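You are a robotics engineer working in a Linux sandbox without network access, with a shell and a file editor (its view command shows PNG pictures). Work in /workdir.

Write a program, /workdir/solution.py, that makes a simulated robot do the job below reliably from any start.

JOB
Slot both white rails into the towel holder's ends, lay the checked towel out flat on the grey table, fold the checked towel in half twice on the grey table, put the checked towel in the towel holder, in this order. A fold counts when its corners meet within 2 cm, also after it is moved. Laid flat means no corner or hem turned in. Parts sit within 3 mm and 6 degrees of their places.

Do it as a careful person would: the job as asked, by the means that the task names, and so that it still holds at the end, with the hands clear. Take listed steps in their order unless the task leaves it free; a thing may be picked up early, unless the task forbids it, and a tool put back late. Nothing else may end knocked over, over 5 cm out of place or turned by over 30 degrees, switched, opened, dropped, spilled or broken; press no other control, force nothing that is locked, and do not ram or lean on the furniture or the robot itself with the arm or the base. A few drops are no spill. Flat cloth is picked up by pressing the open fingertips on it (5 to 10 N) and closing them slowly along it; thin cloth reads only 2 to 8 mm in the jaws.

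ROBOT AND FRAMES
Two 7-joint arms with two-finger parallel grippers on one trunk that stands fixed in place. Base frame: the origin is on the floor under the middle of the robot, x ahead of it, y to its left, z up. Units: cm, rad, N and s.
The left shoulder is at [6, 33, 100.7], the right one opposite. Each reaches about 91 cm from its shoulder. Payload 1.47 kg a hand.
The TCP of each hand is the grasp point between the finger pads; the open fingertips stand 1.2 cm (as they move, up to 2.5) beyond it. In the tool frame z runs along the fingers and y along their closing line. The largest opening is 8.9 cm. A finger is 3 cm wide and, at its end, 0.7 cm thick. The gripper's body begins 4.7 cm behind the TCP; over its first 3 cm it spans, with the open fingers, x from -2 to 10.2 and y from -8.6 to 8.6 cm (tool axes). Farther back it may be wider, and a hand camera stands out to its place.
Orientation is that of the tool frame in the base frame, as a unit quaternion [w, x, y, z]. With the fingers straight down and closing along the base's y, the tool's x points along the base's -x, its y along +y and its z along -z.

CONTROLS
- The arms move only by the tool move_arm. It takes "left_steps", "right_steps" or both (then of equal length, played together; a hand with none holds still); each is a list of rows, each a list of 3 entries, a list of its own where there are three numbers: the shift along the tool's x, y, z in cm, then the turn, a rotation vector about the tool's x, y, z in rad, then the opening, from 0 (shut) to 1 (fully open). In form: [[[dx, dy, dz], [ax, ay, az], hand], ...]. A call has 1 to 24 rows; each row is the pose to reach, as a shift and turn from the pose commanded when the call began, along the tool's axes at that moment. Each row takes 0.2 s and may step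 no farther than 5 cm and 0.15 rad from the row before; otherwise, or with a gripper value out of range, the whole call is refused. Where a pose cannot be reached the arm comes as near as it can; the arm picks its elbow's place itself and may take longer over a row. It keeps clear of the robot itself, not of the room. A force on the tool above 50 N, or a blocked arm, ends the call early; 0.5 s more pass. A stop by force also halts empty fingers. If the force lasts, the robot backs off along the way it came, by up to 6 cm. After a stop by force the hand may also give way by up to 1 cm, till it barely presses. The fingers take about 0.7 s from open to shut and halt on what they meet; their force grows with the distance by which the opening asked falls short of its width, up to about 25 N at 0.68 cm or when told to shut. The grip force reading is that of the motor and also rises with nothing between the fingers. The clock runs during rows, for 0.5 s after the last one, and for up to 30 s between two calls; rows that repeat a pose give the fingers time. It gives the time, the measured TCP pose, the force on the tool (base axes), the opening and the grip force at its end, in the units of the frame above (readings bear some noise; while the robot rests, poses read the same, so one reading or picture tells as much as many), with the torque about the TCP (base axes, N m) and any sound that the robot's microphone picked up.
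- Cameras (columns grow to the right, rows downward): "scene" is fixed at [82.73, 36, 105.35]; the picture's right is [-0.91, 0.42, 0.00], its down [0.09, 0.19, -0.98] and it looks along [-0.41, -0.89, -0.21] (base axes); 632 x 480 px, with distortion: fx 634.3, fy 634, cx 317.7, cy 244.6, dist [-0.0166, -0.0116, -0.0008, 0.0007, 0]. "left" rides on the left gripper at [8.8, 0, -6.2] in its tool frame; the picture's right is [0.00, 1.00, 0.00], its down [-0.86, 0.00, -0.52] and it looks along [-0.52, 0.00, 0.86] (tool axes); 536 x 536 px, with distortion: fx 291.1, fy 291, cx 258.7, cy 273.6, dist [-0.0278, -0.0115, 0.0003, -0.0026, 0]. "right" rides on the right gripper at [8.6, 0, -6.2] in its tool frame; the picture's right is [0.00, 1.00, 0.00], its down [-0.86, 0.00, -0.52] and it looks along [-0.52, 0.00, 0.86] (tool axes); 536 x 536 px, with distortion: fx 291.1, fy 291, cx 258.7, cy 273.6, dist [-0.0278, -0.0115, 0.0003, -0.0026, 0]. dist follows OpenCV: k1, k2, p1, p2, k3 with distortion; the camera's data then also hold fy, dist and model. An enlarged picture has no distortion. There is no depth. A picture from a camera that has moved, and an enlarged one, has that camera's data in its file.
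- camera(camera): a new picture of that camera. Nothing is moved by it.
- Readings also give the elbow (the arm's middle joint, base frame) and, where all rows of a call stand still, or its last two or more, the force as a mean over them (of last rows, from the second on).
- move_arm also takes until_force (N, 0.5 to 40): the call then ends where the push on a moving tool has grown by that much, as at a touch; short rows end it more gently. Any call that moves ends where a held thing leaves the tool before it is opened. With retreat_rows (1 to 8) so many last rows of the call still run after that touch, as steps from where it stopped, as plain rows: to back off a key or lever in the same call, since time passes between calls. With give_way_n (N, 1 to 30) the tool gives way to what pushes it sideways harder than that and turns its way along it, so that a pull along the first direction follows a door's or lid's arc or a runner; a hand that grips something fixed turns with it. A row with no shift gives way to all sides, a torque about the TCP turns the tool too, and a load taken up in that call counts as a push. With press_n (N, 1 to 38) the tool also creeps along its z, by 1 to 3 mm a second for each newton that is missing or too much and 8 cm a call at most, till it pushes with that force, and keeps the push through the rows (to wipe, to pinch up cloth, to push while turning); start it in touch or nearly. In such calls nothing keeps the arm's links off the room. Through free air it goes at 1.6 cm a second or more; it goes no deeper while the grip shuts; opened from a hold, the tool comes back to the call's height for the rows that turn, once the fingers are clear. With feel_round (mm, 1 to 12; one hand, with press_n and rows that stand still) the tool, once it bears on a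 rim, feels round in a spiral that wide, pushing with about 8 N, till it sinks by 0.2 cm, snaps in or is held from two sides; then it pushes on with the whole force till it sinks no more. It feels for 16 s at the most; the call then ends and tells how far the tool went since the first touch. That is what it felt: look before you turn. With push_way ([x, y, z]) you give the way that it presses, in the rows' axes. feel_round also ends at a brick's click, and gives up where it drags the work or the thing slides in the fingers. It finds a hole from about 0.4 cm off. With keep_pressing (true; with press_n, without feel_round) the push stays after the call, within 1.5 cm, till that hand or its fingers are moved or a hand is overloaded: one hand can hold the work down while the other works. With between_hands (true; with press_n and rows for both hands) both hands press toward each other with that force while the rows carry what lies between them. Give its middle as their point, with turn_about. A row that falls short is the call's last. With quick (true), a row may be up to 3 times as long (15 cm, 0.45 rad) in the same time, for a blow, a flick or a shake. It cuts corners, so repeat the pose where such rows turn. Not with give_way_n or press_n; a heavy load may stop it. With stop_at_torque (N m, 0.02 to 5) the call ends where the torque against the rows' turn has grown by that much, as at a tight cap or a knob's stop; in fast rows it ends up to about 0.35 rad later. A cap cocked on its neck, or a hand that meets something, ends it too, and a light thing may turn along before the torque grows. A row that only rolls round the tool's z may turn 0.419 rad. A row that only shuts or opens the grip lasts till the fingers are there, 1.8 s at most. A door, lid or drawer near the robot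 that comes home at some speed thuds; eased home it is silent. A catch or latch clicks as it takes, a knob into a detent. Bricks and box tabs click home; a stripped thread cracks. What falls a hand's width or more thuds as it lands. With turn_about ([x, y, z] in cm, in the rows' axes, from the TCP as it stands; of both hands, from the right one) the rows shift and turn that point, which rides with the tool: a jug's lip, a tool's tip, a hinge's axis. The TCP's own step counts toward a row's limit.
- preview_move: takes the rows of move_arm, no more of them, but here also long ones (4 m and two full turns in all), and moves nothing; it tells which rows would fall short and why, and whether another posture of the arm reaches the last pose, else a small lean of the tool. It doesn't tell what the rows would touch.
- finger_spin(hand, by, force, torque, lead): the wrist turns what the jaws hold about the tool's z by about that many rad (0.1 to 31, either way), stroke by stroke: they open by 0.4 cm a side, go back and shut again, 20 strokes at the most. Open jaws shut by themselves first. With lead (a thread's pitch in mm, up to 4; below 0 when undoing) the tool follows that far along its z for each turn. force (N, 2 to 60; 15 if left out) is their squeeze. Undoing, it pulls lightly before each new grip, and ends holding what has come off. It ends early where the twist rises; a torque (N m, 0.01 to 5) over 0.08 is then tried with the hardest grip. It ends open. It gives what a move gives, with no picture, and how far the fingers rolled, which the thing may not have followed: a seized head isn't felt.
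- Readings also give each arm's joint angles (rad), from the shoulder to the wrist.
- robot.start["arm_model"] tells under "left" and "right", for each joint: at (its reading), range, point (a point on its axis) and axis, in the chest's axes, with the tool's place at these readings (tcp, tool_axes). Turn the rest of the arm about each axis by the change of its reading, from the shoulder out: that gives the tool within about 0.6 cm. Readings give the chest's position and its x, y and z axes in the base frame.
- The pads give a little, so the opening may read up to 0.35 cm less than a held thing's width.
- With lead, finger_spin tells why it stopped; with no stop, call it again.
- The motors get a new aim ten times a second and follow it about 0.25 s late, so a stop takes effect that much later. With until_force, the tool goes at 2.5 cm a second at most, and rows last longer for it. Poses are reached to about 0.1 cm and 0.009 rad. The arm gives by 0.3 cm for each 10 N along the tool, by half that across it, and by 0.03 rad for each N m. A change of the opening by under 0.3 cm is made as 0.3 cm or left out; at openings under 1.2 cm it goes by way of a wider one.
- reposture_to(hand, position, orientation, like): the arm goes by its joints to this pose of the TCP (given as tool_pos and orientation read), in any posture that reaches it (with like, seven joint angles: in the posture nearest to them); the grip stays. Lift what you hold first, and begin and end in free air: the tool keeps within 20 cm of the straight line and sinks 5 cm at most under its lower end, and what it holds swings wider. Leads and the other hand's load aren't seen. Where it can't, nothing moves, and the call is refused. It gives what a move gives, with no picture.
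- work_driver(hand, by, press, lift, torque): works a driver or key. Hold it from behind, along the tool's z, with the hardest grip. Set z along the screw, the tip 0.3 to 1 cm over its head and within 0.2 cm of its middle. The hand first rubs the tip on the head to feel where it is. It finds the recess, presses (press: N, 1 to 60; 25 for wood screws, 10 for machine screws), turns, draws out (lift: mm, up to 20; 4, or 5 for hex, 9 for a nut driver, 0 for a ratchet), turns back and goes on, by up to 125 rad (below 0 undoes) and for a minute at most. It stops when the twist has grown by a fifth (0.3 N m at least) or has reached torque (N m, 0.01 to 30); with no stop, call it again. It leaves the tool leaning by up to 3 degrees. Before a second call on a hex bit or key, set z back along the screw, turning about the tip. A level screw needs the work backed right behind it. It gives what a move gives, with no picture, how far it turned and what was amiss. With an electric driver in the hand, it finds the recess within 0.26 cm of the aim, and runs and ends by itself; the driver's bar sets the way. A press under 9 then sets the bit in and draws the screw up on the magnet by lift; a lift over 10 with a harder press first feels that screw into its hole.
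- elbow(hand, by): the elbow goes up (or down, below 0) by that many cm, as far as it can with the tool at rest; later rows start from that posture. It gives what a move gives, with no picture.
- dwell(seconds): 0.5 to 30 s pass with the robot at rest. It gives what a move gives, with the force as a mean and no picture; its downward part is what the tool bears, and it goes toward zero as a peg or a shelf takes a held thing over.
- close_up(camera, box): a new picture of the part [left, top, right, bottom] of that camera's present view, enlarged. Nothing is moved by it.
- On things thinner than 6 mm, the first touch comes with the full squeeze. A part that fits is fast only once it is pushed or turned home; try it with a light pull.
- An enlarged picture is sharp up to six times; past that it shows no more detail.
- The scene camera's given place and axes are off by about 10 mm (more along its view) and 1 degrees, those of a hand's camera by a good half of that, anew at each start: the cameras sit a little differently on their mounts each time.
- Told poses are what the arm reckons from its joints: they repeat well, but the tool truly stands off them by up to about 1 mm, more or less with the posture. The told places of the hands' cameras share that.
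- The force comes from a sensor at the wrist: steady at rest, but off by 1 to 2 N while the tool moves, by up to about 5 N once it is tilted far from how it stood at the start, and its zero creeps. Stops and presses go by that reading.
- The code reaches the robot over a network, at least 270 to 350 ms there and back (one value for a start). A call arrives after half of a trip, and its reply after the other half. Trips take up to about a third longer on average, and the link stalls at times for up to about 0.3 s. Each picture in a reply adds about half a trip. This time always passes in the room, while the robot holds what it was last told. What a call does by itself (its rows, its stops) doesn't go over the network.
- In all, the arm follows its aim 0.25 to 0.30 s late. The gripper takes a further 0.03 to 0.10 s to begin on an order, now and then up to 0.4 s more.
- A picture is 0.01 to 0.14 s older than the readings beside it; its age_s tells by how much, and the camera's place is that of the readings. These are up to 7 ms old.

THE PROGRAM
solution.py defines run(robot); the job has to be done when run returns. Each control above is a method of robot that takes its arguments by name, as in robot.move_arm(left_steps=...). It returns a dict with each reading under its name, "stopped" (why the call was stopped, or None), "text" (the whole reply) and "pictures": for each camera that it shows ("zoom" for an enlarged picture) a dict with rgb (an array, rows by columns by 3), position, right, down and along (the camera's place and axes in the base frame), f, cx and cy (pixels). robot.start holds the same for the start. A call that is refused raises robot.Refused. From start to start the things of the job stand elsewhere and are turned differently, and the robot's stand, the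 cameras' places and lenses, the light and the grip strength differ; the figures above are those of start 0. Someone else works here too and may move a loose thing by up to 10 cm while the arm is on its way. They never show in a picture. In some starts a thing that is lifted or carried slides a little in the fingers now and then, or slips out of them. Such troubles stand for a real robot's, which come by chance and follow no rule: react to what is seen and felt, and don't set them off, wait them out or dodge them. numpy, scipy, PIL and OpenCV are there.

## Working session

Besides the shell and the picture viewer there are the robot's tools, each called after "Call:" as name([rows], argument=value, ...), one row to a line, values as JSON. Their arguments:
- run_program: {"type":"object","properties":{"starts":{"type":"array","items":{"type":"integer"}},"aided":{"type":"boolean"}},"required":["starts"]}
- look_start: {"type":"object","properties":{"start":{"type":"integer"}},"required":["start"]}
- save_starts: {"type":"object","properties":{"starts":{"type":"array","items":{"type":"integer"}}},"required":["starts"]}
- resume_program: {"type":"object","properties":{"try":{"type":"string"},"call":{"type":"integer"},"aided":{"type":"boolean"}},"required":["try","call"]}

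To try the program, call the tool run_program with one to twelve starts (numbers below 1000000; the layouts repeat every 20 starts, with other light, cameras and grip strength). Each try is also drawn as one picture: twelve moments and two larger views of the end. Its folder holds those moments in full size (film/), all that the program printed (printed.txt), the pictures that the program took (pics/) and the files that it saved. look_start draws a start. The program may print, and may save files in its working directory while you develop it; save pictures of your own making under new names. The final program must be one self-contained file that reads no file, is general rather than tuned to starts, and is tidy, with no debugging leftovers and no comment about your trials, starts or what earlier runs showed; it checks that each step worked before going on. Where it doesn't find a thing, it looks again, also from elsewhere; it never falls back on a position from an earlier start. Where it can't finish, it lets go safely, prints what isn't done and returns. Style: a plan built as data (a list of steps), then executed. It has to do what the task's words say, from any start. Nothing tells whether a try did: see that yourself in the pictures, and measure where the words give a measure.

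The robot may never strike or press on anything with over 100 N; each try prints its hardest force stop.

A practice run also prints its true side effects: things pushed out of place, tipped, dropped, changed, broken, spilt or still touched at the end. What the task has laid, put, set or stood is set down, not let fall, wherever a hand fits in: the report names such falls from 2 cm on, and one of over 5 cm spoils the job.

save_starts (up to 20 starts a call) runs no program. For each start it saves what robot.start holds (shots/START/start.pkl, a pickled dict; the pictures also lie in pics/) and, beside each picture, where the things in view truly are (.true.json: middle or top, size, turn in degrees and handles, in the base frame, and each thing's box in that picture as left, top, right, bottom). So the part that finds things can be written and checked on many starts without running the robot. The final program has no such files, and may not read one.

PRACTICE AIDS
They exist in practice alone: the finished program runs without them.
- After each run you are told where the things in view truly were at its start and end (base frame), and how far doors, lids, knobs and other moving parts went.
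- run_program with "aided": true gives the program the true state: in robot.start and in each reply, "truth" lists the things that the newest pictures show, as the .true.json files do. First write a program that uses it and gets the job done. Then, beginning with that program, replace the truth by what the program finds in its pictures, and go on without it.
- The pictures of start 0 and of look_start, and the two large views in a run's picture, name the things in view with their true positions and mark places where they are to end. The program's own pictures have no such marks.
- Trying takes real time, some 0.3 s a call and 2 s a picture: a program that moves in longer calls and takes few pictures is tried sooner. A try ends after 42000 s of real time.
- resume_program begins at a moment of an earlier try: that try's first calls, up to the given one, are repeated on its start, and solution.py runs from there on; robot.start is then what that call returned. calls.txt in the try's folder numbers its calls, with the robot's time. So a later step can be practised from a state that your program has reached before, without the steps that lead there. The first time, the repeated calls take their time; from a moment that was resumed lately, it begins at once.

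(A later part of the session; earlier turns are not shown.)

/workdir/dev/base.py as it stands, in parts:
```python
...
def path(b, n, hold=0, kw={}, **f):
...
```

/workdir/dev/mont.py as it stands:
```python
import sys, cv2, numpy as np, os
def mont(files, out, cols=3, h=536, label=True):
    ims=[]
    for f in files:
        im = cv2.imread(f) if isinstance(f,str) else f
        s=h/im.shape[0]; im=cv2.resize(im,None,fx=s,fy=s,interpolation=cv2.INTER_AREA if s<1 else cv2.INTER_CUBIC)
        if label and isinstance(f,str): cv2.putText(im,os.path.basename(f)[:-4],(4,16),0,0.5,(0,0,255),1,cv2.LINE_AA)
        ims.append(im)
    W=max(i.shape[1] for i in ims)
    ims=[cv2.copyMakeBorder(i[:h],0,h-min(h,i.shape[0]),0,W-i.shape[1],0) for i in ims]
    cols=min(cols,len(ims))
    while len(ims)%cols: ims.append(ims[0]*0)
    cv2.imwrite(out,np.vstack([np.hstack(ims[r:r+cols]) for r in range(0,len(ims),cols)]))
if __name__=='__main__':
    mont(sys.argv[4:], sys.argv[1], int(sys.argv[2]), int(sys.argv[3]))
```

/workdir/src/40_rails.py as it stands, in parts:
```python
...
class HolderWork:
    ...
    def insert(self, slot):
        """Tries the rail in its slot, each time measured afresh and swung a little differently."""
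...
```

Call:
run_program(starts=[200,201,202,203,204,206,207,208,209,211,213,214], aided=true)

```text
start 200: the program ran to its end; ended at 529 s after 200 calls; force stops 0; side effects: none; picture: runs/059_start200/film.png
truly, at the start (base frame, cm): towel holder middle [51.0, -52.3, 76.5], turned -93.0 degrees; white rail middle [51.2, -48.7, 76.9], turned -3.0 degrees; white rail middle [50.8, -55.9, 76.9], turned -3.0 degrees; checked towel middle [56.0, -15.2, 76.3], its own corners [[46.2, -16.8, 74.1], [52.9, -24.6, 74.9], [69.2, -6.7, 74.1], [50.2, -18.6, 78.7]], 18% lying open; grey table top [68.5, -28.0, 74.0], turned 90.0 degrees; towel holder top [51.0, -52.3, 74.8], turned -93.0 degrees
truly, at the end (base frame, cm): towel holder middle [51.1, -52.3, 76.5], turned -93.0 degrees; white rail middle [66.6, -53.1, 76.9], turned -93.0 degrees; white rail middle [35.5, -51.4, 76.9], turned -93.0 degrees; checked towel middle [52.2, -52.4, 75.3], its own corners [[62.9, -61.3, 75.4], [63.6, -59.6, 74.9], [63.0, -61.1, 74.9], [63.0, -61.3, 75.2]], 26% lying open; grey table top [68.5, -28.0, 74.0], turned 90.0 degrees; towel holder top [51.1, -52.3, 74.8], turned -93.0 degrees
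[]

start 201: the program ran to its end; ended at 506 s after 179 calls; force stops 0; side effects: none; picture: runs/059_start201/film.png
truly, at the start (base frame, cm): towel holder middle [42.1, -55.4, 76.5], turned 78.0 degrees; white rail middle [41.3, -58.9, 76.9], turned 168.0 degrees; white rail middle [42.8, -51.9, 76.9], turned 168.0 degrees; checked towel middle [46.0, -20.2, 76.3], its own corners [[36.2, -21.8, 74.1], [42.9, -29.6, 74.9], [59.2, -11.7, 74.1], [40.2, -23.6, 78.7]], 18% lying open; grey table top [58.5, -33.0, 74.0], turned 90.0 degrees; towel holder top [42.1, -55.4, 74.8], turned 78.0 degrees; laundry tub middle [48.2, 17.4, 78.2], turned -79.0 degrees
truly, at the end (base frame, cm): towel holder middle [42.1, -55.5, 76.5], turned 78.0 degrees; white rail middle [26.9, -52.3, 76.9], turned 78.0 degrees; white rail middle [57.3, -58.5, 76.9], turned 78.0 degrees; checked towel middle [55.2, -17.7, 75.6], its own corners [[73.0, -20.6, 74.3], [58.1, -16.6, 74.1], [36.8, -12.4, 74.1], [41.9, -17.7, 74.1]], 23% lying open; grey table top [58.5, -33.0, 74.0], turned 90.0 degrees; towel holder top [42.1, -55.5, 74.8], turned 78.0 degrees; laundry tub middle [48.2, 17.4, 78.2], turned -79.0 degrees
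Could not take it by a hem: stopped in row 12 (right hand): the held thing left the tool; the commanded pose is now the measured one.
Could not lay the towel flat: the towel's far hem does not lie open.
Could not take the opposite corner: the towel does not hang from a corner.
time cap

start 202: the program ran to its end; ended at 619 s after 235 calls; force stops 0; side effects: none; picture: runs/059_start202/film.png
truly, at the start (base frame, cm): towel holder middle [44.3, -49.7, 76.5], turned 161.0 degrees; white rail middle [47.8, -50.9, 76.9], turned -109.0 degrees; white rail middle [40.9, -48.6, 76.9], turned -109.0 degrees; checked towel middle [51.0, -15.2, 76.3], its own corners [[41.2, -16.8, 74.1], [47.9, -24.6, 74.9], [64.2, -6.7, 74.1], [45.2, -18.6, 78.7]], 18% lying open; grey table top [63.5, -28.0, 74.0], turned 90.0 degrees; towel holder top [44.3, -49.7, 74.8], turned 161.0 degrees
truly, at the end (base frame, cm): towel holder middle [40.7, -50.1, 76.5], turned 178.0 degrees; white rail middle [41.3, -34.6, 76.9], turned -2.0 degrees; white rail middle [40.1, -65.7, 76.9], turned -2.0 degrees; checked towel middle [36.3, -42.9, 77.1], its own corners [[29.9, -53.7, 77.0], [29.9, -55.0, 77.8], [38.8, -30.5, 74.1], [40.7, -33.0, 74.7]], 24% lying open; grey table top [63.5, -28.0, 74.0], turned 90.0 degrees; towel holder top [40.7, -50.1, 74.8], turned 178.0 degrees
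Could not slot the second rail: the rail and its slot could not be made out.
Could not see that it lies folded in the holder: the towel's corners do not meet.
['see that it lies folded in the holder', 'take the hands clear']

start 203: the program ran to its end; ended at 597 s after 214 calls; force stops 0; side effects: none; picture: runs/059_start203/film.png
truly, at the start (base frame, cm): towel holder middle [49.5, -47.7, 76.5], turned 12.0 degrees; white rail middle [45.9, -48.4, 76.9], turned 102.0 degrees; white rail middle [53.0, -46.9, 76.9], turned 102.0 degrees; checked towel middle [46.0, -10.2, 76.3], its own corners [[36.2, -11.8, 74.1], [42.9, -19.6, 74.9], [59.2, -1.7, 74.1], [40.2, -13.6, 78.7]], 18% lying open; grey table top [58.5, -23.0, 74.0], turned 90.0 degrees; towel holder top [49.5, -47.7, 74.8], turned 12.0 degrees; laundry tub middle [49.3, 24.9, 78.2], turned -104.0 degrees
truly, at the end (base frame, cm): towel holder middle [49.4, -47.7, 76.5], turned 12.0 degrees; white rail middle [52.7, -62.9, 76.9], turned -168.0 degrees; white rail middle [46.1, -32.5, 76.9], turned -168.0 degrees; checked towel middle [55.3, -12.7, 74.5], its own corners [[33.3, -29.0, 74.1], [32.2, 3.8, 74.5], [78.9, -0.2, 74.3], [76.5, -27.5, 74.3]], 89% lying open; grey table top [58.5, -23.0, 74.0], turned 90.0 degrees; towel holder top [49.4, -47.7, 74.8], turned 12.0 degrees; laundry tub middle [49.3, 24.9, 78.2], turned -104.0 degrees
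Could not take it by a hem: stopped in row 3 (right hand): the held thing left the tool; the commanded pose is now the measured one.
Could not lay the towel flat: the towel's far hem does not lie open.
time cap

start 204: the program ran to its end; ended at 310 s after 135 calls; force stops 0; side effects: none; picture: runs/059_start204/film.png
truly, at the start (base frame, cm): towel holder middle [43.1, -46.6, 76.5], turned 74.0 degrees; white rail middle [42.1, -50.1, 76.9], turned 164.0 degrees; white rail middle [44.1, -43.2, 76.9], turned 164.0 degrees; checked towel middle [46.0, -5.2, 76.3], its own corners [[36.2, -6.8, 74.1], [42.9, -14.6, 74.9], [59.2, 3.3, 74.1], [40.2, -8.6, 78.7]], 18% lying open; grey table top [58.5, -18.0, 74.0], turned 90.0 degrees; towel holder top [43.1, -46.6, 74.8], turned 74.0 degrees
truly, at the end (base frame, cm): towel holder middle [43.1, -46.6, 76.5], turned 74.0 degrees; white rail middle [28.2, -42.4, 76.9], turned 74.0 degrees; white rail middle [65.3, -11.4, 76.1], turned 89.0 degrees; checked towel middle [46.0, -5.2, 76.3], its own corners [[36.2, -6.8, 74.1], [42.9, -14.6, 74.9], [59.2, 3.3, 74.1], [40.2, -8.6, 78.7]], 18% lying open; grey table top [58.5, -18.0, 74.0], turned 90.0 degrees; towel holder top [43.1, -46.6, 74.8], turned 74.0 degrees
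Could not slot the second rail: stopped in row 6 (right hand): the held thing left the tool; the commanded pose is now the measured one.
Could not slot the second rail: the rail lay too near the holder's wall.
Could not slot the second rail: stopped in row 15 (right hand): the held thing left the tool; the commanded pose is now the measured one.
Could not slot the second rail: no loose rail is in sight.
Could not slot the second rail: no loose rail is in sight.
Could not slot the second rail: no loose rail is in sight.
Could not slot the second rail: no loose rail is in sight.
Could not slot the second rail: no loose rail is in sight.
['slot the second rail', 'find room on the table', 'take the towel by a corner', 'take the opposite corner', 'take it by a hem', 'lay it down by that hem', 'lay the towel flat', 'pinch its middle', 'fold it in half', 'see that the first fold meets', 'pinch its new middle', 'fold it in half again', 'look at the holder again', 'see that the second fold meets', 'take up the folded towel', 'lay it in the holder', 'see that it lies folded in the holder', 'take the hands clear']

start 206: the program ran to its end; ended at 733 s after 272 calls; force stops 0; side effects: none; picture: runs/059_start206/film.png
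truly, at the start (base frame, cm): towel holder middle [47.7, -45.7, 76.5], turned 161.0 degrees; white rail middle [51.1, -46.8, 76.9], turned -109.0 degrees; white rail middle [44.3, -44.5, 76.9], turned -109.0 degrees; checked towel middle [46.0, -10.1, 76.3], its own corners [[36.2, -11.8, 74.1], [42.9, -19.6, 74.9], [59.2, -1.7, 74.1], [40.2, -13.6, 78.7]], 18% lying open; grey table top [58.5, -23.0, 74.0], turned 90.0 degrees; towel holder top [47.7, -45.7, 74.8], turned 161.0 degrees; laundry tub middle [58.3, 28.5, 78.2], turned -64.0 degrees
truly, at the end (base frame, cm): towel holder middle [47.7, -45.7, 76.5], turned 161.0 degrees; white rail middle [42.6, -60.5, 76.9], turned 161.0 degrees; white rail middle [52.7, -31.0, 76.9], turned 161.0 degrees; checked towel middle [48.2, -45.9, 75.3], its own corners [[60.7, -40.0, 75.8], [58.3, -36.1, 74.9], [60.1, -39.4, 74.9], [59.7, -39.1, 75.8]], 27% lying open; grey table top [58.5, -23.0, 74.0], turned 90.0 degrees; towel holder top [47.7, -45.7, 74.8], turned 161.0 degrees; laundry tub middle [58.3, 28.5, 78.2], turned -64.0 degrees
[]

start 207: the program ran to its end; ended at 529 s after 178 calls; force stops 1, the hardest at 56 N; side effects: none; picture: runs/059_start207/film.png
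truly, at the start (base frame, cm): towel holder middle [59.2, -48.1, 76.5], turned -143.0 degrees; white rail middle [62.1, -45.9, 76.9], turned -53.0 degrees; white rail middle [56.3, -50.2, 76.9], turned -53.0 degrees; checked towel middle [61.0, -10.1, 76.3], its own corners [[51.2, -11.8, 74.1], [57.9, -19.6, 74.9], [74.2, -1.7, 74.1], [55.2, -13.6, 78.7]], 18% lying open; grey table top [73.5, -23.0, 74.0], turned 90.0 degrees; towel holder top [59.2, -48.1, 74.8], turned -143.0 degrees
truly, at the end (base frame, cm): towel holder middle [60.1, -48.3, 76.5], turned -143.0 degrees; white rail middle [50.9, -35.8, 76.9], turned 37.0 degrees; white rail middle [69.5, -60.8, 76.9], turned 37.0 degrees; checked towel middle [48.2, -16.4, 73.3], its own corners [[32.1, -33.9, 66.9], [32.4, -0.9, 64.2], [70.6, -0.7, 74.2], [62.8, -29.1, 74.1]], 71% lying open; grey table top [73.5, -23.0, 74.0], turned 90.0 degrees; towel holder top [60.1, -48.3, 74.8], turned -143.0 degrees
Could not slot the second rail: right hand out of reach, approached as far as the arm can: row 4 (row 4: joint 1 at its end (1 is at the shoulder); short by 2.0 cm and 0.0 rad).
Could not lay the towel flat: stopped in row 8 (right hand): the force on the tool passed its limit at 56 N (the readings are from after the stop); the commanded pose is now the measured one.
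Could not lay the towel flat: the towel's far hem does not lie open.
time cap

start 208: the program ran to its end; ended at 554 s after 189 calls; force stops 0; side effects: none; picture: runs/059_start208/film.png
truly, at the start (base frame, cm): towel holder middle [55.4, -29.6, 76.5], turned -128.0 degrees; white rail middle [57.6, -26.7, 76.9], turned -38.0 degrees; white rail middle [53.2, -32.4, 76.9], turned -38.0 degrees; checked towel middle [61.0, -0.1, 76.3], its own corners [[51.2, -1.8, 74.1], [57.9, -9.6, 74.9], [74.2, 8.3, 74.1], [55.2, -3.6, 78.7]], 18% lying open; grey table top [73.5, -13.0, 74.0], turned 90.0 degrees; towel holder top [55.4, -29.6, 74.8], turned -128.0 degrees
truly, at the end (base frame, cm): towel holder middle [55.4, -29.6, 76.5], turned -127.0 degrees; white rail middle [43.1, -20.1, 76.9], turned 53.0 degrees; white rail middle [67.8, -39.0, 76.9], turned 52.0 degrees; checked towel middle [60.9, 6.4, 75.5], its own corners [[54.0, 9.6, 74.4], [39.9, 14.0, 74.2], [75.0, 5.6, 74.1], [76.1, -3.7, 74.1]], 35% lying open; grey table top [73.5, -13.0, 74.0], turned 90.0 degrees; towel holder top [55.4, -29.6, 74.8], turned -127.0 degrees; laundry tub middle [87.6, 36.0, 78.2], turned -78.0 degrees
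Could not take it by a hem: stopped in row 6 (right hand): the held thing left the tool; the commanded pose is now the measured one.
Could not take it by a hem: stopped in row 4 (right hand): the held thing left the tool; the commanded pose is now the measured one.
Could not take it by a hem: stopped in row 16 (left hand): the held thing left the tool; the commanded pose is now the measured one.
time cap

start 209: the program ran to its end; ended at 612 s after 221 calls; force stops 0; side effects: none; picture: runs/059_start209/film.png
truly, at the start (base frame, cm): towel holder middle [41.6, -49.0, 76.5], turned -24.0 degrees; white rail middle [38.3, -47.6, 76.9], turned 66.0 degrees; white rail middle [44.9, -50.5, 76.9], turned 66.0 degrees; checked towel middle [46.0, -10.1, 76.3], its own corners [[36.2, -11.8, 74.1], [42.9, -19.6, 74.9], [59.2, -1.7, 74.1], [40.2, -13.6, 78.7]], 18% lying open; grey table top [58.5, -23.0, 74.0], turned 90.0 degrees; towel holder top [41.6, -49.0, 74.8], turned -24.0 degrees; laundry tub middle [59.1, 25.7, 78.2], turned -87.0 degrees
truly, at the end (base frame, cm): towel holder middle [41.6, -49.0, 76.5], turned -24.0 degrees; white rail middle [35.4, -63.3, 76.9], turned 156.0 degrees; white rail middle [47.9, -34.8, 76.9], turned 156.0 degrees; checked towel middle [35.1, -7.5, 74.7], its own corners [[55.4, -21.4, 75.4], [43.8, 5.8, 74.1], [33.0, 10.0, 74.1], [29.4, -22.3, 75.0]], 46% lying open; grey table top [58.5, -23.0, 74.0], turned 90.0 degrees; towel holder top [41.6, -49.0, 74.8], turned -24.0 degrees
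Could not lay the towel flat: the towel's far hem does not lie open.
Could not lay the towel flat: the towel's far hem does not lie open.
Could not lay the towel flat: the towel's far hem does not lie open.
time cap

start 211: the program ran to its end; ended at 559 s after 207 calls; force stops 0; side effects: none; picture: runs/059_start211/film.png
truly, at the start (base frame, cm): towel holder middle [55.1, -57.5, 76.5], turned 88.0 degrees; white rail middle [55.0, -61.1, 76.9], turned 178.0 degrees; white rail middle [55.2, -53.9, 76.9], turned 178.0 degrees; checked towel middle [56.0, -20.1, 76.3], its own corners [[46.2, -21.8, 74.1], [52.9, -29.6, 74.9], [69.2, -11.7, 74.1], [50.2, -23.6, 78.7]], 18% lying open; grey table top [68.5, -33.0, 74.0], turned 90.0 degrees; towel holder top [55.1, -57.5, 74.8], turned 88.0 degrees
truly, at the end (base frame, cm): towel holder middle [55.1, -57.5, 76.5], turned 88.0 degrees; white rail middle [39.6, -56.9, 76.9], turned 88.0 degrees; white rail middle [70.6, -58.1, 76.9], turned 88.0 degrees; checked towel middle [54.0, -60.5, 76.6], its own corners [[57.4, -67.3, 75.4], [60.0, -65.4, 74.9], [59.6, -54.0, 74.9], [60.4, -55.5, 75.0]], 16% lying open; grey table top [68.5, -33.0, 74.0], turned 90.0 degrees; towel holder top [55.1, -57.5, 74.8], turned 88.0 degrees
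[]

start 213: the program ran to its end; ended at 503 s after 182 calls; force stops 1, the hardest at 60 N; side effects: none; picture: runs/059_start213/film.png
truly, at the start (base frame, cm): towel holder middle [47.0, -60.3, 76.5], turned 171.0 degrees; white rail middle [50.6, -60.9, 76.9], turned -99.0 degrees; white rail middle [43.5, -59.7, 76.9], turned -99.0 degrees; checked towel middle [46.0, -25.1, 76.3], its own corners [[36.2, -26.8, 74.1], [42.9, -34.6, 74.9], [59.2, -16.7, 74.1], [40.2, -28.6, 78.7]], 18% lying open; grey table top [58.5, -38.0, 74.0], turned 90.0 degrees; towel holder top [47.0, -60.3, 74.8], turned 171.0 degrees; laundry tub middle [54.3, 8.7, 78.2], turned -79.0 degrees
truly, at the end (base frame, cm): towel holder middle [47.0, -60.3, 76.5], turned 171.0 degrees; white rail middle [49.6, -44.9, 76.9], turned -9.0 degrees; white rail middle [44.6, -75.6, 76.9], turned -9.0 degrees; checked towel middle [31.3, -26.4, 75.7], its own corners [[36.0, -15.6, 74.1], [37.1, -38.2, 74.9], [47.2, -34.6, 74.4], [37.1, -26.9, 74.6]], 28% lying open; grey table top [58.5, -38.0, 74.0], turned 90.0 degrees; towel holder top [47.0, -60.3, 74.8], turned 171.0 degrees
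Could not lay the towel flat: stopped in row 8 (right hand): the force on the tool passed its limit at 60 N (the readings are from after the stop); the commanded pose is now the measured one.
Could not lay the towel flat: the towel's far hem does not lie open.
time cap

start 214: the program ran to its end; ended at 527 s after 201 calls; force stops 0; side effects: none; picture: runs/059_start214/film.png
truly, at the start (base frame, cm): towel holder middle [48.7, -38.6, 76.5], turned -19.0 degrees; white rail middle [45.3, -37.4, 76.9], turned 71.0 degrees; white rail middle [52.1, -39.8, 76.9], turned 71.0 degrees; checked towel middle [51.0, -5.1, 76.3], its own corners [[41.2, -6.8, 74.1], [47.9, -14.6, 74.9], [64.2, 3.3, 74.1], [45.2, -8.6, 78.7]], 18% lying open; grey table top [63.5, -18.0, 74.0], turned 90.0 degrees; towel holder top [48.7, -38.6, 74.8], turned -19.0 degrees; teal t-shirt middle [65.6, -76.8, 77.6], its own corners (two of the hem, then the upper outer ends) [[67.0, -85.0, 74.6], [65.2, -78.1, 74.5], [76.0, -72.1, 74.5], [58.2, -82.5, 74.5]], the middle of its top edge [68.1, -69.0, 75.0], 19% lying open
truly, at the end (base frame, cm): towel holder middle [48.7, -38.6, 76.5], turned -19.0 degrees; white rail middle [53.8, -23.9, 76.9], turned -19.0 degrees; white rail middle [43.6, -53.3, 76.9], turned -19.0 degrees; checked towel middle [50.4, -39.4, 75.3], its own corners [[61.3, -33.3, 77.0], [61.5, -31.5, 75.0], [62.0, -32.9, 76.8], [61.9, -33.1, 76.9]], 26% lying open; grey table top [63.5, -18.0, 74.0], turned 90.0 degrees; towel holder top [48.7, -38.6, 74.8], turned -19.0 degrees
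[]
```

```bash
cd /workdir
for r in 200 202 206 211 214; do echo "=== $r"; grep VARIANT runs/059_start$r/log.txt; sed -n '/pinch its middle/,$p' runs/059_start$r/log.txt | grep -E "^(STEP|TROUBLE|crease|landing|folded|scoop|pinch|stow force|   TRUTH)" | sed -E 's/array//g; s/ +/ /g' | cut -c1-215; done
```

```text
=== 200
VARIANT 0 {'edge': 'closed', 'aside': 0.0, 'gap': 4.8, 'stow_lean': 0.3}
STEP pinch its middle 365.9
crease [ 57.11 -10.78] -1.56 skew -7.46
pinch [['left', ([57.7 , 3.91, 74.14]), 0.41, 6.9, ([ 0.01, -0. ])], ['right', ([ 56.88, -25.63, 74.16]), 0.32, 6.9, ([ 0., -0.])]]
 TRUTH [[21.2, -17.6, 0.1], [22.2, 16.1, 0.1], [-21.2, 17.4, 0.1], [-22.1, -16.0, 0.1]] [ 57.62 -11.03] 0.93 76.1 pairs [43.3 43.4 33.7 33.4 55. 54.7]
STEP fold it in half 383.0
landing [ 51. -13.17] 28.0 0.6
 TRUTH [[-0.6, -17.0, 3.6], [0.9, 16.5, 3.5], [0.4, 16.8, 3.7], [-0.7, -16.3, 3.5]] [ 56.6 -10.8] 0.06 101.3 pairs [ 0.7 0.6 33.5 33.1 33.8 32.8]
 TRUTH [[8.1, -15.0, 4.5], [-7.1, 14.9, 4.0], [-8.4, 14.5, 4.2], [7.6, -14.5, 4.4]] [71.65 -2.63] 0.06 102.0 pairs [ 0.7 1.4 33.5 33.1 33.8 32.9]
 TRUTH [[8.2, -14.9, 0.4], [-7.7, 14.9, 0.2], [-8.1, 14.7, 0.1], [7.7, -14.6, 0.2]] [60.62 -8.18] 0.51 76.6 pairs [ 0.6 0.5 33.8 33.3 33.8 33.3]
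STEP see that the first fold meets 405.9
folded [33.78 23.69 33.52 23.64] 1.42 [34.31, 24.06] [ 68.83 -22.89 52.99 6.94 32.16 -4.35 47.92 -33.93]
 TRUTH [[8.2, -14.9, 0.4], [-7.7, 14.9, 0.2], [-8.1, 14.7, 0.1], [7.7, -14.6, 0.2]] [60.62 -8.18] 0.52 76.0 pairs [ 0.6 0.5 33.8 33.3 33.8 33.3]
STEP pinch its new middle 414.3
crease [ 50.48 -13.56] -61.85 skew -2.46
pinch [['right', ([ 41.7 , -18.19, 74.17]), 0.43, 8.1, ([0. , 0.01])]]
pinch [['left', ([59.49, -8.82, 74.24]), 0.48, 7.2, ([ 0., -0.])]]
 TRUTH [[7.2, -13.3, 0.3], [-6.8, 13.3, 0.2], [-7.2, 13.2, 0.1], [6.9, -13.3, 0.1]] [59.92 -8.72] 0.44 79.5 pairs [ 0.4 0.4 30.1 30. 30.2 29.9]
STEP fold it in half again 437.8
landing [ 56. -10.17] 0.0 0.75
 TRUTH [[0.5, -1.0, 4.1], [-0.7, 1.2, 4.0], [-0.3, 0.7, 3.9], [0.4, -1.0, 3.8]] [59.88 -8.32] 0.06 95.3 pairs [0.3 0.6 2.5 1.8 1.9 2.5]
 TRUTH [[1.5, 0.3, 5.2], [-2.5, -0.1, 5.4], [-0.5, -0.2, 4.8], [1.6, -0.1, 4.8]] [75.32 1.05] 0.05 95.8 pairs [0.6 2.1 4. 2.1 2.1 4.1]
 TRUTH [[0.3, 0.2, 0.6], [-1.1, 0.3, 0.1], [0.2, -0.2, 0.2], [0.6, -0.2, 0.4]] [63. 1.23] 0.26 76.6 pairs [0.5 1.4 1.5 0.4 0.6 1.8]
STEP look at the holder again 460.2
STEP see that the second fold meets 467.1
folded [23.59 16.91 23.33 16.8 ] 0.46 [23.94, 17.08] [ 63.41 -22.09 63.55 1.51 46.64 1.43 46.61 -21.9 ]
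 TRUTH [[0.3, 0.2, 0.6], [-1.1, 0.3, 0.1], [0.3, -0.2, 0.2], [0.6, -0.2, 0.4]] [63.02 1.23] 0.26 76.1 pairs [0.5 1.5 1.5 0.4 0.6 1.8]
STEP take up the folded towel 476.7
scoop [ 55.25 -17.94 74.28] 0.84
 TRUTH [[0.2, 0.2, 0.6], [-1.0, 0.2, 0.1], [0.2, -0.2, 0.2], [0.5, -0.2, 0.4]] [63.25 1.8 ] 0.23 77.5 pairs [0.5 1.4 1.4 0.4 0.6 1.7]
STEP lay it in the holder 488.0
 TRUTH [[1.8, 1.0, 8.0], [-1.2, -1.7, 6.2], [-0.1, -0.0, 7.0], [-0.4, 0.8, 6.9]] [62.25 0.62] 0.05 104.0 pairs [2.4 2.2 4.4 0.8 2.4 2.7]
 TRUTH [[1.6, -2.0, 8.6], [-2.0, 1.2, 6.9], [-0.3, 0.3, 7.5], [0.7, 0.4, 7.6]] [ 72.3 -60.52] 0.05 104.2 pairs [2.8 2. 5.1 1. 3.2 2.9]
 TRUTH [[-0.2, -0.5, 1.4], [0.5, 1.2, 0.9], [-0.2, -0.3, 0.9], [-0.1, -0.5, 1.2]] [ 63.1 -60.83] 0.25 77.9 pairs [0.2 1.7 1.9 0.4 0.5 1.8]
stow force [ 0.3 -0.8 -0.7]
STEP see that it lies folded in the holder 512.0
folded [24.8 18.55 22.43 17.19] 0.83 [25.38, 18.67] [ 64.04 -44.16 39.36 -41.71 40.87 -60.2 63.27 -61.33]
 TRUTH [[-0.2, -0.5, 1.4], [0.5, 1.2, 0.9], [-0.1, -0.3, 0.9], [-0.1, -0.5, 1.2]] [ 63.12 -60.83] 0.26 77.3 pairs [0.2 1.6 1.9 0.4 0.5 1.8]
STEP take the hands clear 515.0
=== 202
VARIANT 2 {'edge': 'crease', 'aside': 0.0, 'gap': 4.8, 'stow_lean': 0.3}
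STEP pinch its middle 439.0
crease [ 53.54 -11.71] -9.7 skew -1.87
pinch [['left', ([56.2 , 2.77, 74.15]), 0.24, 7.1, ([ 0., -0.])], ['right', ([ 51.25, -26.23, 74.1 ]), 0.24, 7.5, ([0.01, 0. ])]]
 TRUTH [[18.4, -20.3, 0.1], [24.2, 12.5, 0.1], [-18.5, 20.3, 0.1], [-24.2, -12.6, 0.3]] [ 53.87 -11.42] 0.92 75.8 pairs [43.3 43.4 33.3 33.4 54.9 54.5]
STEP fold it in half 452.5
landing [49. -7.76] 60.0 0.6
 TRUTH [[-2.0, -16.7, 4.0], [2.9, 16.1, 3.7], [2.0, 16.8, 3.9], [-2.8, -16.1, 4.0]] [ 53.33 -11.48] 0.06 101.6 pairs [ 1. 1.2 33.2 33.2 33.7 32.7]
 TRUTH [[14.9, -7.5, 5.5], [-13.9, 8.1, 4.2], [-15.0, 7.6, 4.5], [14.0, -8.1, 5.2]] [60.5 11.03] 0.1 102.7 pairs [ 1.1 1.2 32.8 33. 33.5 32.3]
 TRUTH [[14.6, -8.3, 0.3], [-14.2, 8.5, 0.2], [-14.6, 8.2, 0.1], [14.3, -8.3, 0.1]] [54.15 1.62] 0.51 76.5 pairs [ 0.4 0.6 33.3 33.3 33.5 33. ]
STEP see that the first fold meets 479.2
folded [33.5 23.52 33.44 23.48] 0.41 [33.88, 23.98] [ 68.86 -6.81 39.79 9.84 28.06 -10.55 57.1 -27.13]
 TRUTH [[14.6, -8.3, 0.3], [-14.2, 8.5, 0.2], [-14.6, 8.2, 0.1], [14.3, -8.3, 0.1]] [54.15 1.62] 0.52 75.0 pairs [ 0.4 0.6 33.3 33.3 33.5 33. ]
STEP pinch its new middle 488.4
crease [48.45 -8.66] -30.0 skew 4.13
pinch [['right', ([ 43.62, -17.19, 74.19]), 0.59, 6.7, ([0.01, 0. ])]]
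pinch [['left', ([53.4 , -0.23, 74.27]), 0.51, 6.9, ([ 0., -0.])]]
 TRUTH [[12.9, -7.6, 0.3], [-12.6, 7.7, 0.2], [-13.1, 7.5, 0.1], [12.7, -7.7, 0.1]] [54.08 0.77] 0.44 79.5 pairs [ 0.3 0.5 29.7 29.9 30.1 29.6]
STEP fold it in half again 522.6
landing [ 56. -12.76] 0.0 0.75
 TRUTH [[0.5, -0.5, 4.1], [-0.6, 0.4, 4.3], [-0.0, 0.0, 3.7], [0.2, 0.0, 3.8]] [54.42 1.08] 0.06 95.1 pairs [0.7 0.9 1.4 0.2 0.8 1. ]
 TRUTH [[1.4, -0.1, 5.3], [-2.0, 0.2, 5.4], [0.0, -0.3, 4.7], [0.6, 0.2, 5.0]] [76.1 -0.7] 0.06 95.7 pairs [0.9 2.2 3.4 0.8 1.5 2.6]
 TRUTH [[0.3, -0.1, 0.6], [-1.2, 0.2, 0.1], [0.5, -0.1, 0.1], [0.5, 0.0, 0.3]] [63.02 -1.1 ] 0.26 76.4 pairs [0.4 1.7 1.6 0.2 0.5 1.7]
STEP look at the holder again 546.7
STEP see that the second fold meets 550.4
folded [23.1 16.99 23.17 17. ] 0.5 [23.71, 17.29] [ 46.88 -1.14 46.52 -24.24 63.5 -24.57 63.87 -1.41]
 TRUTH [[0.3, -0.2, 0.6], [-1.2, 0.2, 0.1], [0.5, -0.2, 0.1], [0.5, 0.0, 0.3]] [63.12 -1.15] 0.27 75.6 pairs [0.4 1.7 1.6 0.3 0.5 1.7]
STEP take up the folded towel 560.7
scoop [ 50.77 -12.63 74.3 ] 1.24
 TRUTH [[0.1, -0.2, 0.6], [-1.2, 0.3, 0.1], [0.5, -0.1, 0.1], [0.5, 0.0, 0.3]] [63.57 -1. ] 0.24 76.5 pairs [0.5 1.7 1.5 0.2 0.6 1.7]
STEP lay it in the holder 576.2
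 TRUTH [[-1.5, -4.7, 5.3], [-0.6, -1.3, 4.4], [1.0, 2.9, 0.1], [1.0, 3.1, 0.2]] [59.98 -5.8 ] 0.12 97.0 pairs [9.6 6.2 3.6 0.2 9.5 6.3]
 TRUTH [[-5.7, -10.0, 5.8], [-8.3, -11.1, 4.6], [5.9, 11.5, 0.1], [8.0, 9.7, 2.7]] [ 33.38 -42.67] 0.18 97.3 pairs [24.2 27.1 3.1 3.8 25.1 26.5]
 TRUTH [[-4.9, -10.7, 3.0], [-4.9, -12.0, 3.8], [4.0, 12.5, 0.1], [5.9, 10.0, 0.7]] [ 34.83 -43.05] 0.24 81.6 pairs [23.5 26.3 1.5 3.2 25. 24.7]
stow force [-0.9 0.1 1. ]
STEP see that it lies folded in the holder 600.0
folded [29.93 10.19 30.71 16.79] 4.08 [33.27, 17.77] [ 47.69 -58.92 39.63 -30.1 29.62 -28.21 30.9 -58.89]
 TRUTH [[-4.9, -10.7, 3.0], [-4.9, -12.0, 3.8], [4.0, 12.5, 0.1], [5.9, 10.0, 0.7]] [ 34.83 -43.05] 0.24 81.6 pairs [23.5 26.3 1.5 3.2 25. 24.7]
TROUBLE Trouble("the towel's corners do not meet")
=== 206
VARIANT 6 {'edge': 'closed', 'aside': 0.0, 'gap': 4.8, 'stow_lean': 0.3}
STEP pinch its middle 555.5
crease [51.1 -7.45] -8.24 skew -19.29
pinch [['left', ([53.41, 7.08, 74.13]), 0.4, 7.5, ([ 0.01, -0. ])], ['right', ([ 49.04, -22.14, 74.1 ]), 0.28, 6.9, ([ 0.01, -0. ])]]
 TRUTH [[18.7, -20.2, 0.2], [23.9, 12.5, 0.1], [-18.7, 20.2, 0.2], [-23.8, -12.5, 0.1]] [51.23 -7.8 ] 0.92 75.8 pairs [43.2 43.3 33.1 33.1 55.1 53.9]
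STEP fold it in half 578.7
landing [60. -2.52] 24.0 0.6
 TRUTH [[-1.4, -17.0, 4.2], [2.5, 15.8, 3.8], [1.2, 16.8, 4.1], [-2.3, -15.6, 4.2]] [51.4 -7.8] 0.06 101.7 pairs [ 1.7 1.7 33. 32.6 33.9 31.8]
 TRUTH [[7.8, -15.3, 5.9], [-6.0, 14.6, 4.7], [-8.2, 14.9, 4.9], [6.2, -14.3, 5.2]] [81.65 6.27] 0.08 102.4 pairs [ 2. 2.2 33. 32.6 34.2 31.4]
 TRUTH [[6.9, -15.5, 1.2], [-6.3, 14.9, 0.6], [-7.0, 15.4, 0.1], [6.4, -14.8, 0.8]] [69.8 1.6] 0.5 76.6 pairs [ 0.9 1. 33.1 33. 33.9 32.3]
STEP see that the first fold meets 604.9
folded [33.71 23.42 33.26 23.72] 0.45 [34.19, 23.91] [ 77.04 -13.46 63.04 17.21 41.67 7.62 55.22 -22.75]
 TRUTH [[6.9, -15.5, 1.2], [-6.3, 14.9, 0.6], [-7.0, 15.4, 0.1], [6.4, -14.8, 0.7]] [69.8 1.6] 0.51 75.2 pairs [ 1. 1. 33.1 33. 33.9 32.3]
STEP pinch its new middle 612.3
crease [59.24 -2.84] -66.39 skew 11.85
pinch [['right', ([50.3 , -6.83, 74.14]), 0.6, 6.8, ([0.01, 0.01])]]
pinch [['left', ([68.55, 1.12, 74.25]), 0.52, 6.2, ([ 0., -0.])]]
 TRUTH [[6.0, -13.9, 1.1], [-5.5, 13.4, 0.6], [-6.2, 13.8, 0.1], [5.6, -13.4, 0.8]] [69.17 1.27] 0.45 79.3 pairs [ 0.7 0.9 29.6 29.7 30.3 29. ]
STEP fold it in half again 639.9
landing [57. -9.52] -8.0 0.75
 TRUTH [[0.5, -0.7, 3.9], [-0.7, 1.0, 4.2], [-0.0, 0.4, 3.8], [0.1, -0.6, 4.1]] [69.45 1.52] 0.06 95.1 pairs [0.5 0.9 2.1 1.1 1.3 1.8]
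 TRUTH [[1.7, 0.1, 5.6], [-3.2, 0.3, 6.0], [0.2, -0.3, 4.9], [1.4, -0.1, 5.8]] [78.72 -0.9 ] 0.06 95.9 pairs [0.4 3.6 4.9 1.5 1.7 4.6]
 TRUTH [[0.5, -0.1, 1.4], [-1.2, 0.6, 0.1], [0.5, -0.2, 0.1], [0.3, -0.4, 1.1]] [65.53 0.67] 0.26 76.5 pairs [0.5 1.9 2.3 1. 1.3 2.1]
STEP look at the holder again 664.1
STEP see that the second fold meets 668.0
folded [23.4 16.88 23.17 16.96] 0.35 [24.06, 17.26] [ 49.39 3.46 45.98 -19.69 62.7 -21.95 66.17 0.96]
 TRUTH [[0.5, -0.1, 1.4], [-1.2, 0.6, 0.1], [0.5, -0.2, 0.1], [0.3, -0.4, 1.1]] [65.53 0.67] 0.26 75.7 pairs [0.5 1.9 2.3 1. 1.3 2.1]
STEP take up the folded towel 676.8
scoop [ 55.11 -16.99 74.3 ] 0.76
 TRUTH [[0.4, -0.0, 1.4], [-1.2, 0.6, 0.1], [0.4, -0.2, 0.1], [0.3, -0.4, 1.1]] [65.65 0.25] 0.22 78.0 pairs [0.4 1.8 2.2 1. 1.3 2.1]
STEP lay it in the holder 688.8
 TRUTH [[1.9, 1.7, 10.4], [-2.0, -1.9, 6.8], [0.6, -0.4, 9.3], [-0.4, 0.5, 9.3]] [65.53 2.08] 0.05 104.2 pairs [2.8 3.9 6.4 1.3 2.7 3.8]
 TRUTH [[2.1, 0.9, 11.1], [-2.3, -1.1, 7.3], [0.5, -0.4, 9.8], [-0.3, 0.6, 9.9]] [ 63.5 -25. ] 0.06 104.6 pairs [2.7 3.8 6.1 1.3 2.4 3.7]
 TRUTH [[1.0, -1.3, 1.8], [-1.4, 2.5, 0.9], [0.4, -0.7, 0.9], [0.0, -0.4, 1.8]] [ 59.7 -38.67] 0.24 79.4 pairs [1.3 3.7 4.6 1. 1.2 3.3]
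stow force [-0.4 -0.3 1.3]
STEP see that it lies folded in the holder 711.7
folded [23.7 17.03 23.4 17.86] 1.63 [24.76, 18.6] [ 44.84 -31.42 35.75 -53.31 51.63 -59.46 61.36 -38.19]
 TRUTH [[1.0, -1.4, 1.8], [-1.4, 2.5, 0.9], [0.4, -0.8, 0.9], [0.0, -0.5, 1.8]] [ 59.7 -38.65] 0.27 76.9 pairs [1.3 3.8 4.7 1. 1.2 3.4]
STEP take the hands clear 716.0
=== 211
VARIANT 11 {'edge': 'crease', 'aside': 0.0, 'gap': 4.8, 'stow_lean': 0.3}
STEP pinch its middle 380.3
crease [ 56.86 -20.35] 2.09 skew -8.98
pinch [['left', ([56.54, -5.6 , 74.13]), 0.23, 7.3, ([ 0.01, -0.01])], ['right', ([ 57.57, -35.18, 74.14]), 0.28, 6.6, ([0.01, 0. ])]]
 TRUTH [[22.2, -16.4, 0.8], [21.4, 17.3, 0.2], [-22.4, 16.4, 0.1], [-21.0, -17.2, 0.1]] [ 57.15 -20.38] 0.92 76.8 pairs [43.2 43.8 33.7 33.6 55.4 54.7]
STEP fold it in half 403.9
landing [ 52. -12.48] 36.0 0.6
 TRUTH [[2.0, -17.0, 4.3], [-0.8, 16.4, 3.6], [-1.7, 17.0, 3.6], [0.4, -16.5, 3.9]] [ 56.88 -20.52] 0.06 101.6 pairs [ 1.7 1.1 33.5 33.6 34.2 32.9]
 TRUTH [[10.9, -12.6, 5.4], [-9.5, 13.0, 4.4], [-10.7, 13.2, 4.3], [9.1, -13.4, 4.9]] [70.65 0.45] 0.09 102.5 pairs [ 2. 1.2 32.7 33.2 33.7 32.3]
 TRUTH [[10.0, -13.8, 1.0], [-9.6, 13.6, 0.4], [-9.9, 13.7, 0.3], [9.5, -13.5, 0.3]] [60.8 -6.3] 0.51 76.5 pairs [ 0.9 0.3 33.7 33.4 34. 33.2]
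STEP see that the first fold meets 428.3
folded [33.54 23.36 33.44 23.73] 0.33 [34.11, 23.97] [ 70.62 -19.81 50.78 7.24 31.89 -6.51 51.37 -33.69]
 TRUTH [[10.0, -13.8, 1.0], [-9.6, 13.6, 0.4], [-9.9, 13.7, 0.3], [9.5, -13.5, 0.3]] [60.8 -6.3] 0.52 75.2 pairs [ 0.9 0.3 33.7 33.4 34. 33.2]
STEP pinch its new middle 437.3
crease [ 51.17 -13.19] -54.08 skew 0.34
pinch [['right', ([ 43.29, -18.98, 74.18]), 0.39, 7.0, ([0.01, 0. ])]]
pinch [['left', ([59.44, -7.49, 74.22]), 0.55, 7.2, ([ 0.01, -0. ])]]
 TRUTH [[8.8, -12.2, 0.9], [-8.4, 12.2, 0.4], [-8.8, 12.4, 0.3], [8.5, -12.4, 0.2]] [60.03 -7.1 ] 0.44 79.5 pairs [ 0.8 0.5 29.9 30.2 30.3 29.8]
STEP fold it in half again 464.3
landing [ 55. -13.48] 0.0 0.75
 TRUTH [[0.8, -1.8, 3.9], [-0.8, 1.2, 4.0], [0.0, 0.5, 3.6], [0.0, -0.1, 3.6]] [60. -6.45] 0.06 95.1 pairs [1.9 1.1 3.4 0.6 2.5 1.6]
 TRUTH [[2.2, -0.2, 5.2], [-1.5, 0.0, 5.3], [-0.6, 0.2, 4.5], [-0.0, -0.1, 4.7]] [75.33 -1.72] 0.06 95.7 pairs [2.3 1.2 3.7 0.7 2.9 1.6]
 TRUTH [[0.2, -0.1, 1.2], [-1.2, 0.2, 0.1], [0.4, 0.0, 0.1], [0.5, -0.2, 0.5]] [62.17 -1.92] 0.26 76.5 pairs [0.8 1.6 1.8 0.5 1.1 1.8]
STEP look at the holder again 487.3
STEP see that the second fold meets 494.4
folded [22.99 16.81 23.43 17.08] 0.42 [23.81, 17.33] [ 45.55 -2. 45.38 -24.99 62.19 -25.49 62.63 -2.06]
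 TRUTH [[0.3, -0.0, 1.3], [-1.2, 0.3, 0.1], [0.4, -0.0, 0.1], [0.6, -0.2, 0.5]] [62.22 -1.98] 0.26 75.7 pairs [0.9 1.6 1.9 0.5 1.2 1.9]
STEP take up the folded towel 503.0
scoop [ 49.66 -13.37 74.35] 1.24
 TRUTH [[0.2, -0.2, 1.4], [-1.2, 0.3, 0.1], [0.4, 0.0, 0.1], [0.5, -0.2, 0.5]] [62.88 -2.05] 0.23 76.2 pairs [1. 1.6 2. 0.5 1.3 1.8]
STEP lay it in the holder 519.0
 TRUTH [[-1.8, -4.2, 5.0], [-1.6, -1.3, 4.3], [1.7, 2.9, 0.1], [1.9, 2.7, 0.4]] [59.85 -6.15] 0.13 96.9 pairs [9. 6.8 2.9 0.4 9.2 6.6]
 TRUTH [[-1.8, -7.7, 5.7], [1.4, -8.4, 4.9], [-0.1, 8.7, 0.9], [0.7, 7.3, 1.1]] [ 59.55 -62.82] 0.17 97.2 pairs [15.9 17.6 3.4 1.6 17.2 16.2]
 TRUTH [[-2.0, -6.7, 1.5], [0.6, -4.8, 0.9], [0.2, 6.5, 0.9], [1.0, 5.0, 1.0]] [ 59.35 -60.5 ] 0.16 81.5 pairs [12.1 11.3 3.3 1.7 13.4 9.8]
stow force [ 0.2 -0.7 0.7]
STEP see that it lies folded in the holder 542.5
folded [17.23 16.25 16.87 14.22] 2.34 [18.32, 16.73] [ 51.17 -50.95 44.22 -66.72 60.31 -69.03 65.26 -52.91]
 TRUTH [[-2.0, -6.8, 1.4], [0.6, -4.9, 0.9], [0.2, 6.5, 0.9], [1.0, 5.0, 1.0]] [ 59.35 -60.55] 0.16 81.5 pairs [12.2 11.4 3.3 1.7 13.5 9.9]
STEP take the hands clear 547.2
=== 214
VARIANT 14 {'edge': 'crease', 'aside': 0.0, 'gap': 4.8, 'stow_lean': 0.3}
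STEP pinch its middle 353.5
crease [55.88 3.46] -6.61 skew -20.78
pinch [['left', ([57.79, 17.98, 74.16]), 0.35, 6.0, ([ 0., -0.])], ['right', ([ 54.35, -11.17, 74.1 ]), 0.38, 8.1, ([0., 0.])]]
 TRUTH [[19.3, -19.6, 0.6], [23.2, 13.5, 0.1], [-19.2, 19.5, 0.1], [-23.2, -13.5, 0.1]] [56.15 3.58] 0.92 75.8 pairs [42.8 42.8 33.3 33.2 54.9 53.6]
STEP fold it in half 370.7
landing [47. 7.38] 32.0 0.6
 TRUTH [[-1.0, -17.0, 4.4], [2.8, 16.0, 4.3], [1.1, 17.0, 3.9], [-3.0, -15.8, 4.1]] [55.45 3.65] 0.07 101.6 pairs [ 2.4 1.9 33.2 33.1 34.1 32.3]
 TRUTH [[11.5, -12.7, 5.5], [-9.3, 12.6, 5.0], [-11.0, 13.1, 4.7], [8.8, -12.9, 4.8]] [65.8 18.52] 0.08 102.1 pairs [ 2.8 1.8 32.8 32.7 34.2 31.3]
 TRUTH [[9.2, -14.3, 0.8], [-8.7, 13.8, 0.5], [-9.3, 14.3, 0.5], [8.7, -13.7, 0.2]] [55.58 13.12] 0.51 76.6 pairs [ 1. 0.8 33.3 33.3 34.1 32.5]
STEP see that the first fold meets 394.1
folded [33.82 23.34 33.22 23.71] 0.56 [34.05, 23.95] [ 64.99 -0.76 46.55 27.58 27.19 14.54 44.99 -13.5 ]
 TRUTH [[9.2, -14.3, 0.9], [-8.7, 13.8, 0.5], [-9.3, 14.3, 0.5], [8.7, -13.7, 0.2]] [55.58 13.12] 0.52 75.6 pairs [ 1. 0.8 33.3 33.3 34.1 32.5]
STEP pinch its new middle 401.9
crease [45.93 6.97] -56.78 skew -8.42
pinch [['right', ([37.66, 1.57, 74.21]), 0.53, 6.5, ([0. , 0.01])]]
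pinch [['left', ([54.38, 12.29, 74.28]), 0.53, 7.1, ([ 0., -0.])]]
 TRUTH [[7.7, -12.4, 0.8], [-7.1, 11.9, 0.3], [-8.0, 12.7, 0.4], [7.3, -12.3, 0.2]] [55.58 12.27] 0.44 79.4 pairs [ 0.7 1.2 28.5 29.3 29.6 28.2]
STEP fold it in half again 433.3
landing [59. 2.38] -4.0 0.75
 TRUTH [[0.6, -1.7, 4.4], [-0.1, 1.1, 5.9], [-0.1, 0.7, 3.9], [-0.5, -0.2, 4.1]] [55.57 13.38] 0.06 95.2 pairs [1.9 2. 3.3 1. 2.5 2.3]
 TRUTH [[1.5, -0.5, 5.1], [-1.0, 0.7, 6.4], [-0.4, 0.3, 4.4], [0.1, -0.4, 4.6]] [80.35 12.53] 0.06 95.6 pairs [1.5 2.1 3.1 0.9 2.2 2.4]
 TRUTH [[0.4, -0.3, 1.2], [-1.8, 0.8, 0.1], [0.6, 0.2, 0.1], [0.7, -0.6, 0.4]] [66.68 13.72] 0.26 76.6 pairs [0.9 2.5 2.7 0.9 1.2 2.9]
STEP look at the holder again 458.0
STEP see that the second fold meets 461.9
folded [22.89 16.88 23.87 16.59] 0.62 [24.03, 17.13] [50.49 14.64 48.96 -8.2 65.77 -9.65 67.08 14.19]
 TRUTH [[0.5, -0.3, 1.1], [-1.8, 0.8, 0.1], [0.6, 0.2, 0.1], [0.7, -0.6, 0.4]] [66.7 13.72] 0.26 76.0 pairs [0.8 2.5 2.7 0.9 1.1 2.9]
STEP take up the folded towel 470.6
scoop [53.89 3.14 74.31] 0.77
 TRUTH [[0.5, -0.2, 0.8], [-1.8, 0.7, 0.1], [0.7, 0.2, 0.1], [0.8, -0.5, 0.4]] [66.85 14.45] 0.23 77.7 pairs [0.6 2.5 2.6 0.8 0.8 2.9]
STEP lay it in the holder 484.3
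 TRUTH [[1.8, 0.4, 4.4], [-2.9, -0.3, 3.7], [0.3, -0.1, 2.9], [0.9, -0.1, 3.3]] [65.72 7.27] 0.09 96.7 pairs [1.5 3.3 4.8 0.7 2.2 3.8]
 TRUTH [[1.4, -0.4, 4.5], [-2.1, 0.9, 4.1], [0.1, -0.1, 3.2], [0.7, -0.3, 3.5]] [ 66.53 -39.47] 0.08 97.1 pairs [1.2 2.6 3.8 0.7 1.9 3.1]
 TRUTH [[-0.4, -0.6, 3.0], [-0.1, 1.2, 1.0], [0.4, -0.2, 2.8], [0.2, -0.4, 2.9]] [ 61.65 -32.7 ] 0.25 78.1 pairs [0.7 2.3 2.7 0.2 0.9 2.5]
stow force [0.9 0. 0.6]
STEP see that it lies folded in the holder 504.6
folded [23.01 16.89 23.03 18.6 ] 0.88 [23.87, 19.51] [ 45.82 -25.19 37.67 -46.7 53.2 -53.34 62.94 -32.47]
 TRUTH [[-0.4, -0.6, 3.0], [-0.2, 1.2, 1.0], [0.3, -0.2, 2.8], [0.2, -0.4, 2.9]] [ 61.68 -32.7 ] 0.26 77.3 pairs [0.6 2.3 2.7 0.2 0.8 2.5]
STEP take the hands clear 511.0
```

```bash
cd /workdir; cat dev/sc.py; for r in 200 202 206; do ls runs/059_start$r/pics | grep "scene.png" | tail -13 | tr '\n' ' '; echo; done
```

```text
import sys,glob,cv2,os
sys.path.insert(0,'/workdir/dev')
from mont import mont
ims=[]
for r in sys.argv[1:]:
    r,_,sel=r.partition(':')
    fs=[f for f in sorted(glob.glob(f'/workdir/runs/{r}/pics/*scene.png')) if '/000_' not in f]
    if sel: fs=[fs[int(k)] for k in sel.split(',') if -len(fs)<=int(k)<len(fs)]
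    for f in fs:
        im=cv2.imread(f); cv2.putText(im,r[-3:]+' '+os.path.basename(f)[:3],(5,30),0,1,(0,0,255),2); ims.append(im)
mont(ims,'/workdir/tmp/m.png',4,330 if len(ims)>4 else 400)
147_scene.png 170_scene.png 173_scene.png 175_scene.png 178_scene.png 196_scene.png 199_scene.png 201_scene.png 203_scene.png 218_scene.png 220_scene.png 223_scene.png 226_scene.png 
183_scene.png 207_scene.png 210_scene.png 212_scene.png 215_scene.png 233_scene.png 236_scene.png 238_scene.png 240_scene.png 255_scene.png 257_scene.png 260_scene.png 262_scene.png 
222_scene.png 248_scene.png 251_scene.png 254_scene.png 257_scene.png 275_scene.png 280_scene.png 282_scene.png 284_scene.png 297_scene.png 299_scene.png 301_scene.png 304_scene.png 
```

```bash
cd /workdir; python3 dev/sc.py 059_start200:-7,-6,-5,-4,-3,-2,-1 059_start202:-7,-6,-5,-4,-3 059_start206:-7,-6,-5,-4,-3,-2,-1; python3 - <<'E'
import sys,cv2,glob
sys.path.insert(0,'/workdir/dev')
from mont import mont
import numpy as np
ims=[]
for r,ks in (('200',(199,201,203,220,223,226)),('202',(236,238,240,255,257,260)),('206',(280,282,284,299,301,304))):
    for k in ks:
        im=cv2.imread(f'/workdir/runs/059_start{r}/pics/{k}_scene.png')
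        b,g,rr=[im[...,i].astype(int) for i in range(3)]
        m=(g-b>45)&(rr-g<45)&(rr>g)
        m=cv2.morphologyEx(m.astype(np.uint8),cv2.MORPH_OPEN,np.ones((3,3)))
        ys,xs=np.nonzero(m)
        cx,cy=(int(np.median(xs)),int(np.median(ys))) if len(xs) else (316,240)
        cx=min(max(cx,100),532); cy=min(max(cy,100),380)
        c=im[cy-100:cy+100,cx-100:cx+100].copy(); c=cv2.resize(c,(330,330),interpolation=cv2.INTER_CUBIC); cv2.putText(c,f'{r} {k}',(4,16),0,.55,(0,0,255),1); ims.append(c)
mont(ims,'/workdir/tmp/m.png',6,330)
E
```

```text
(no output)
```

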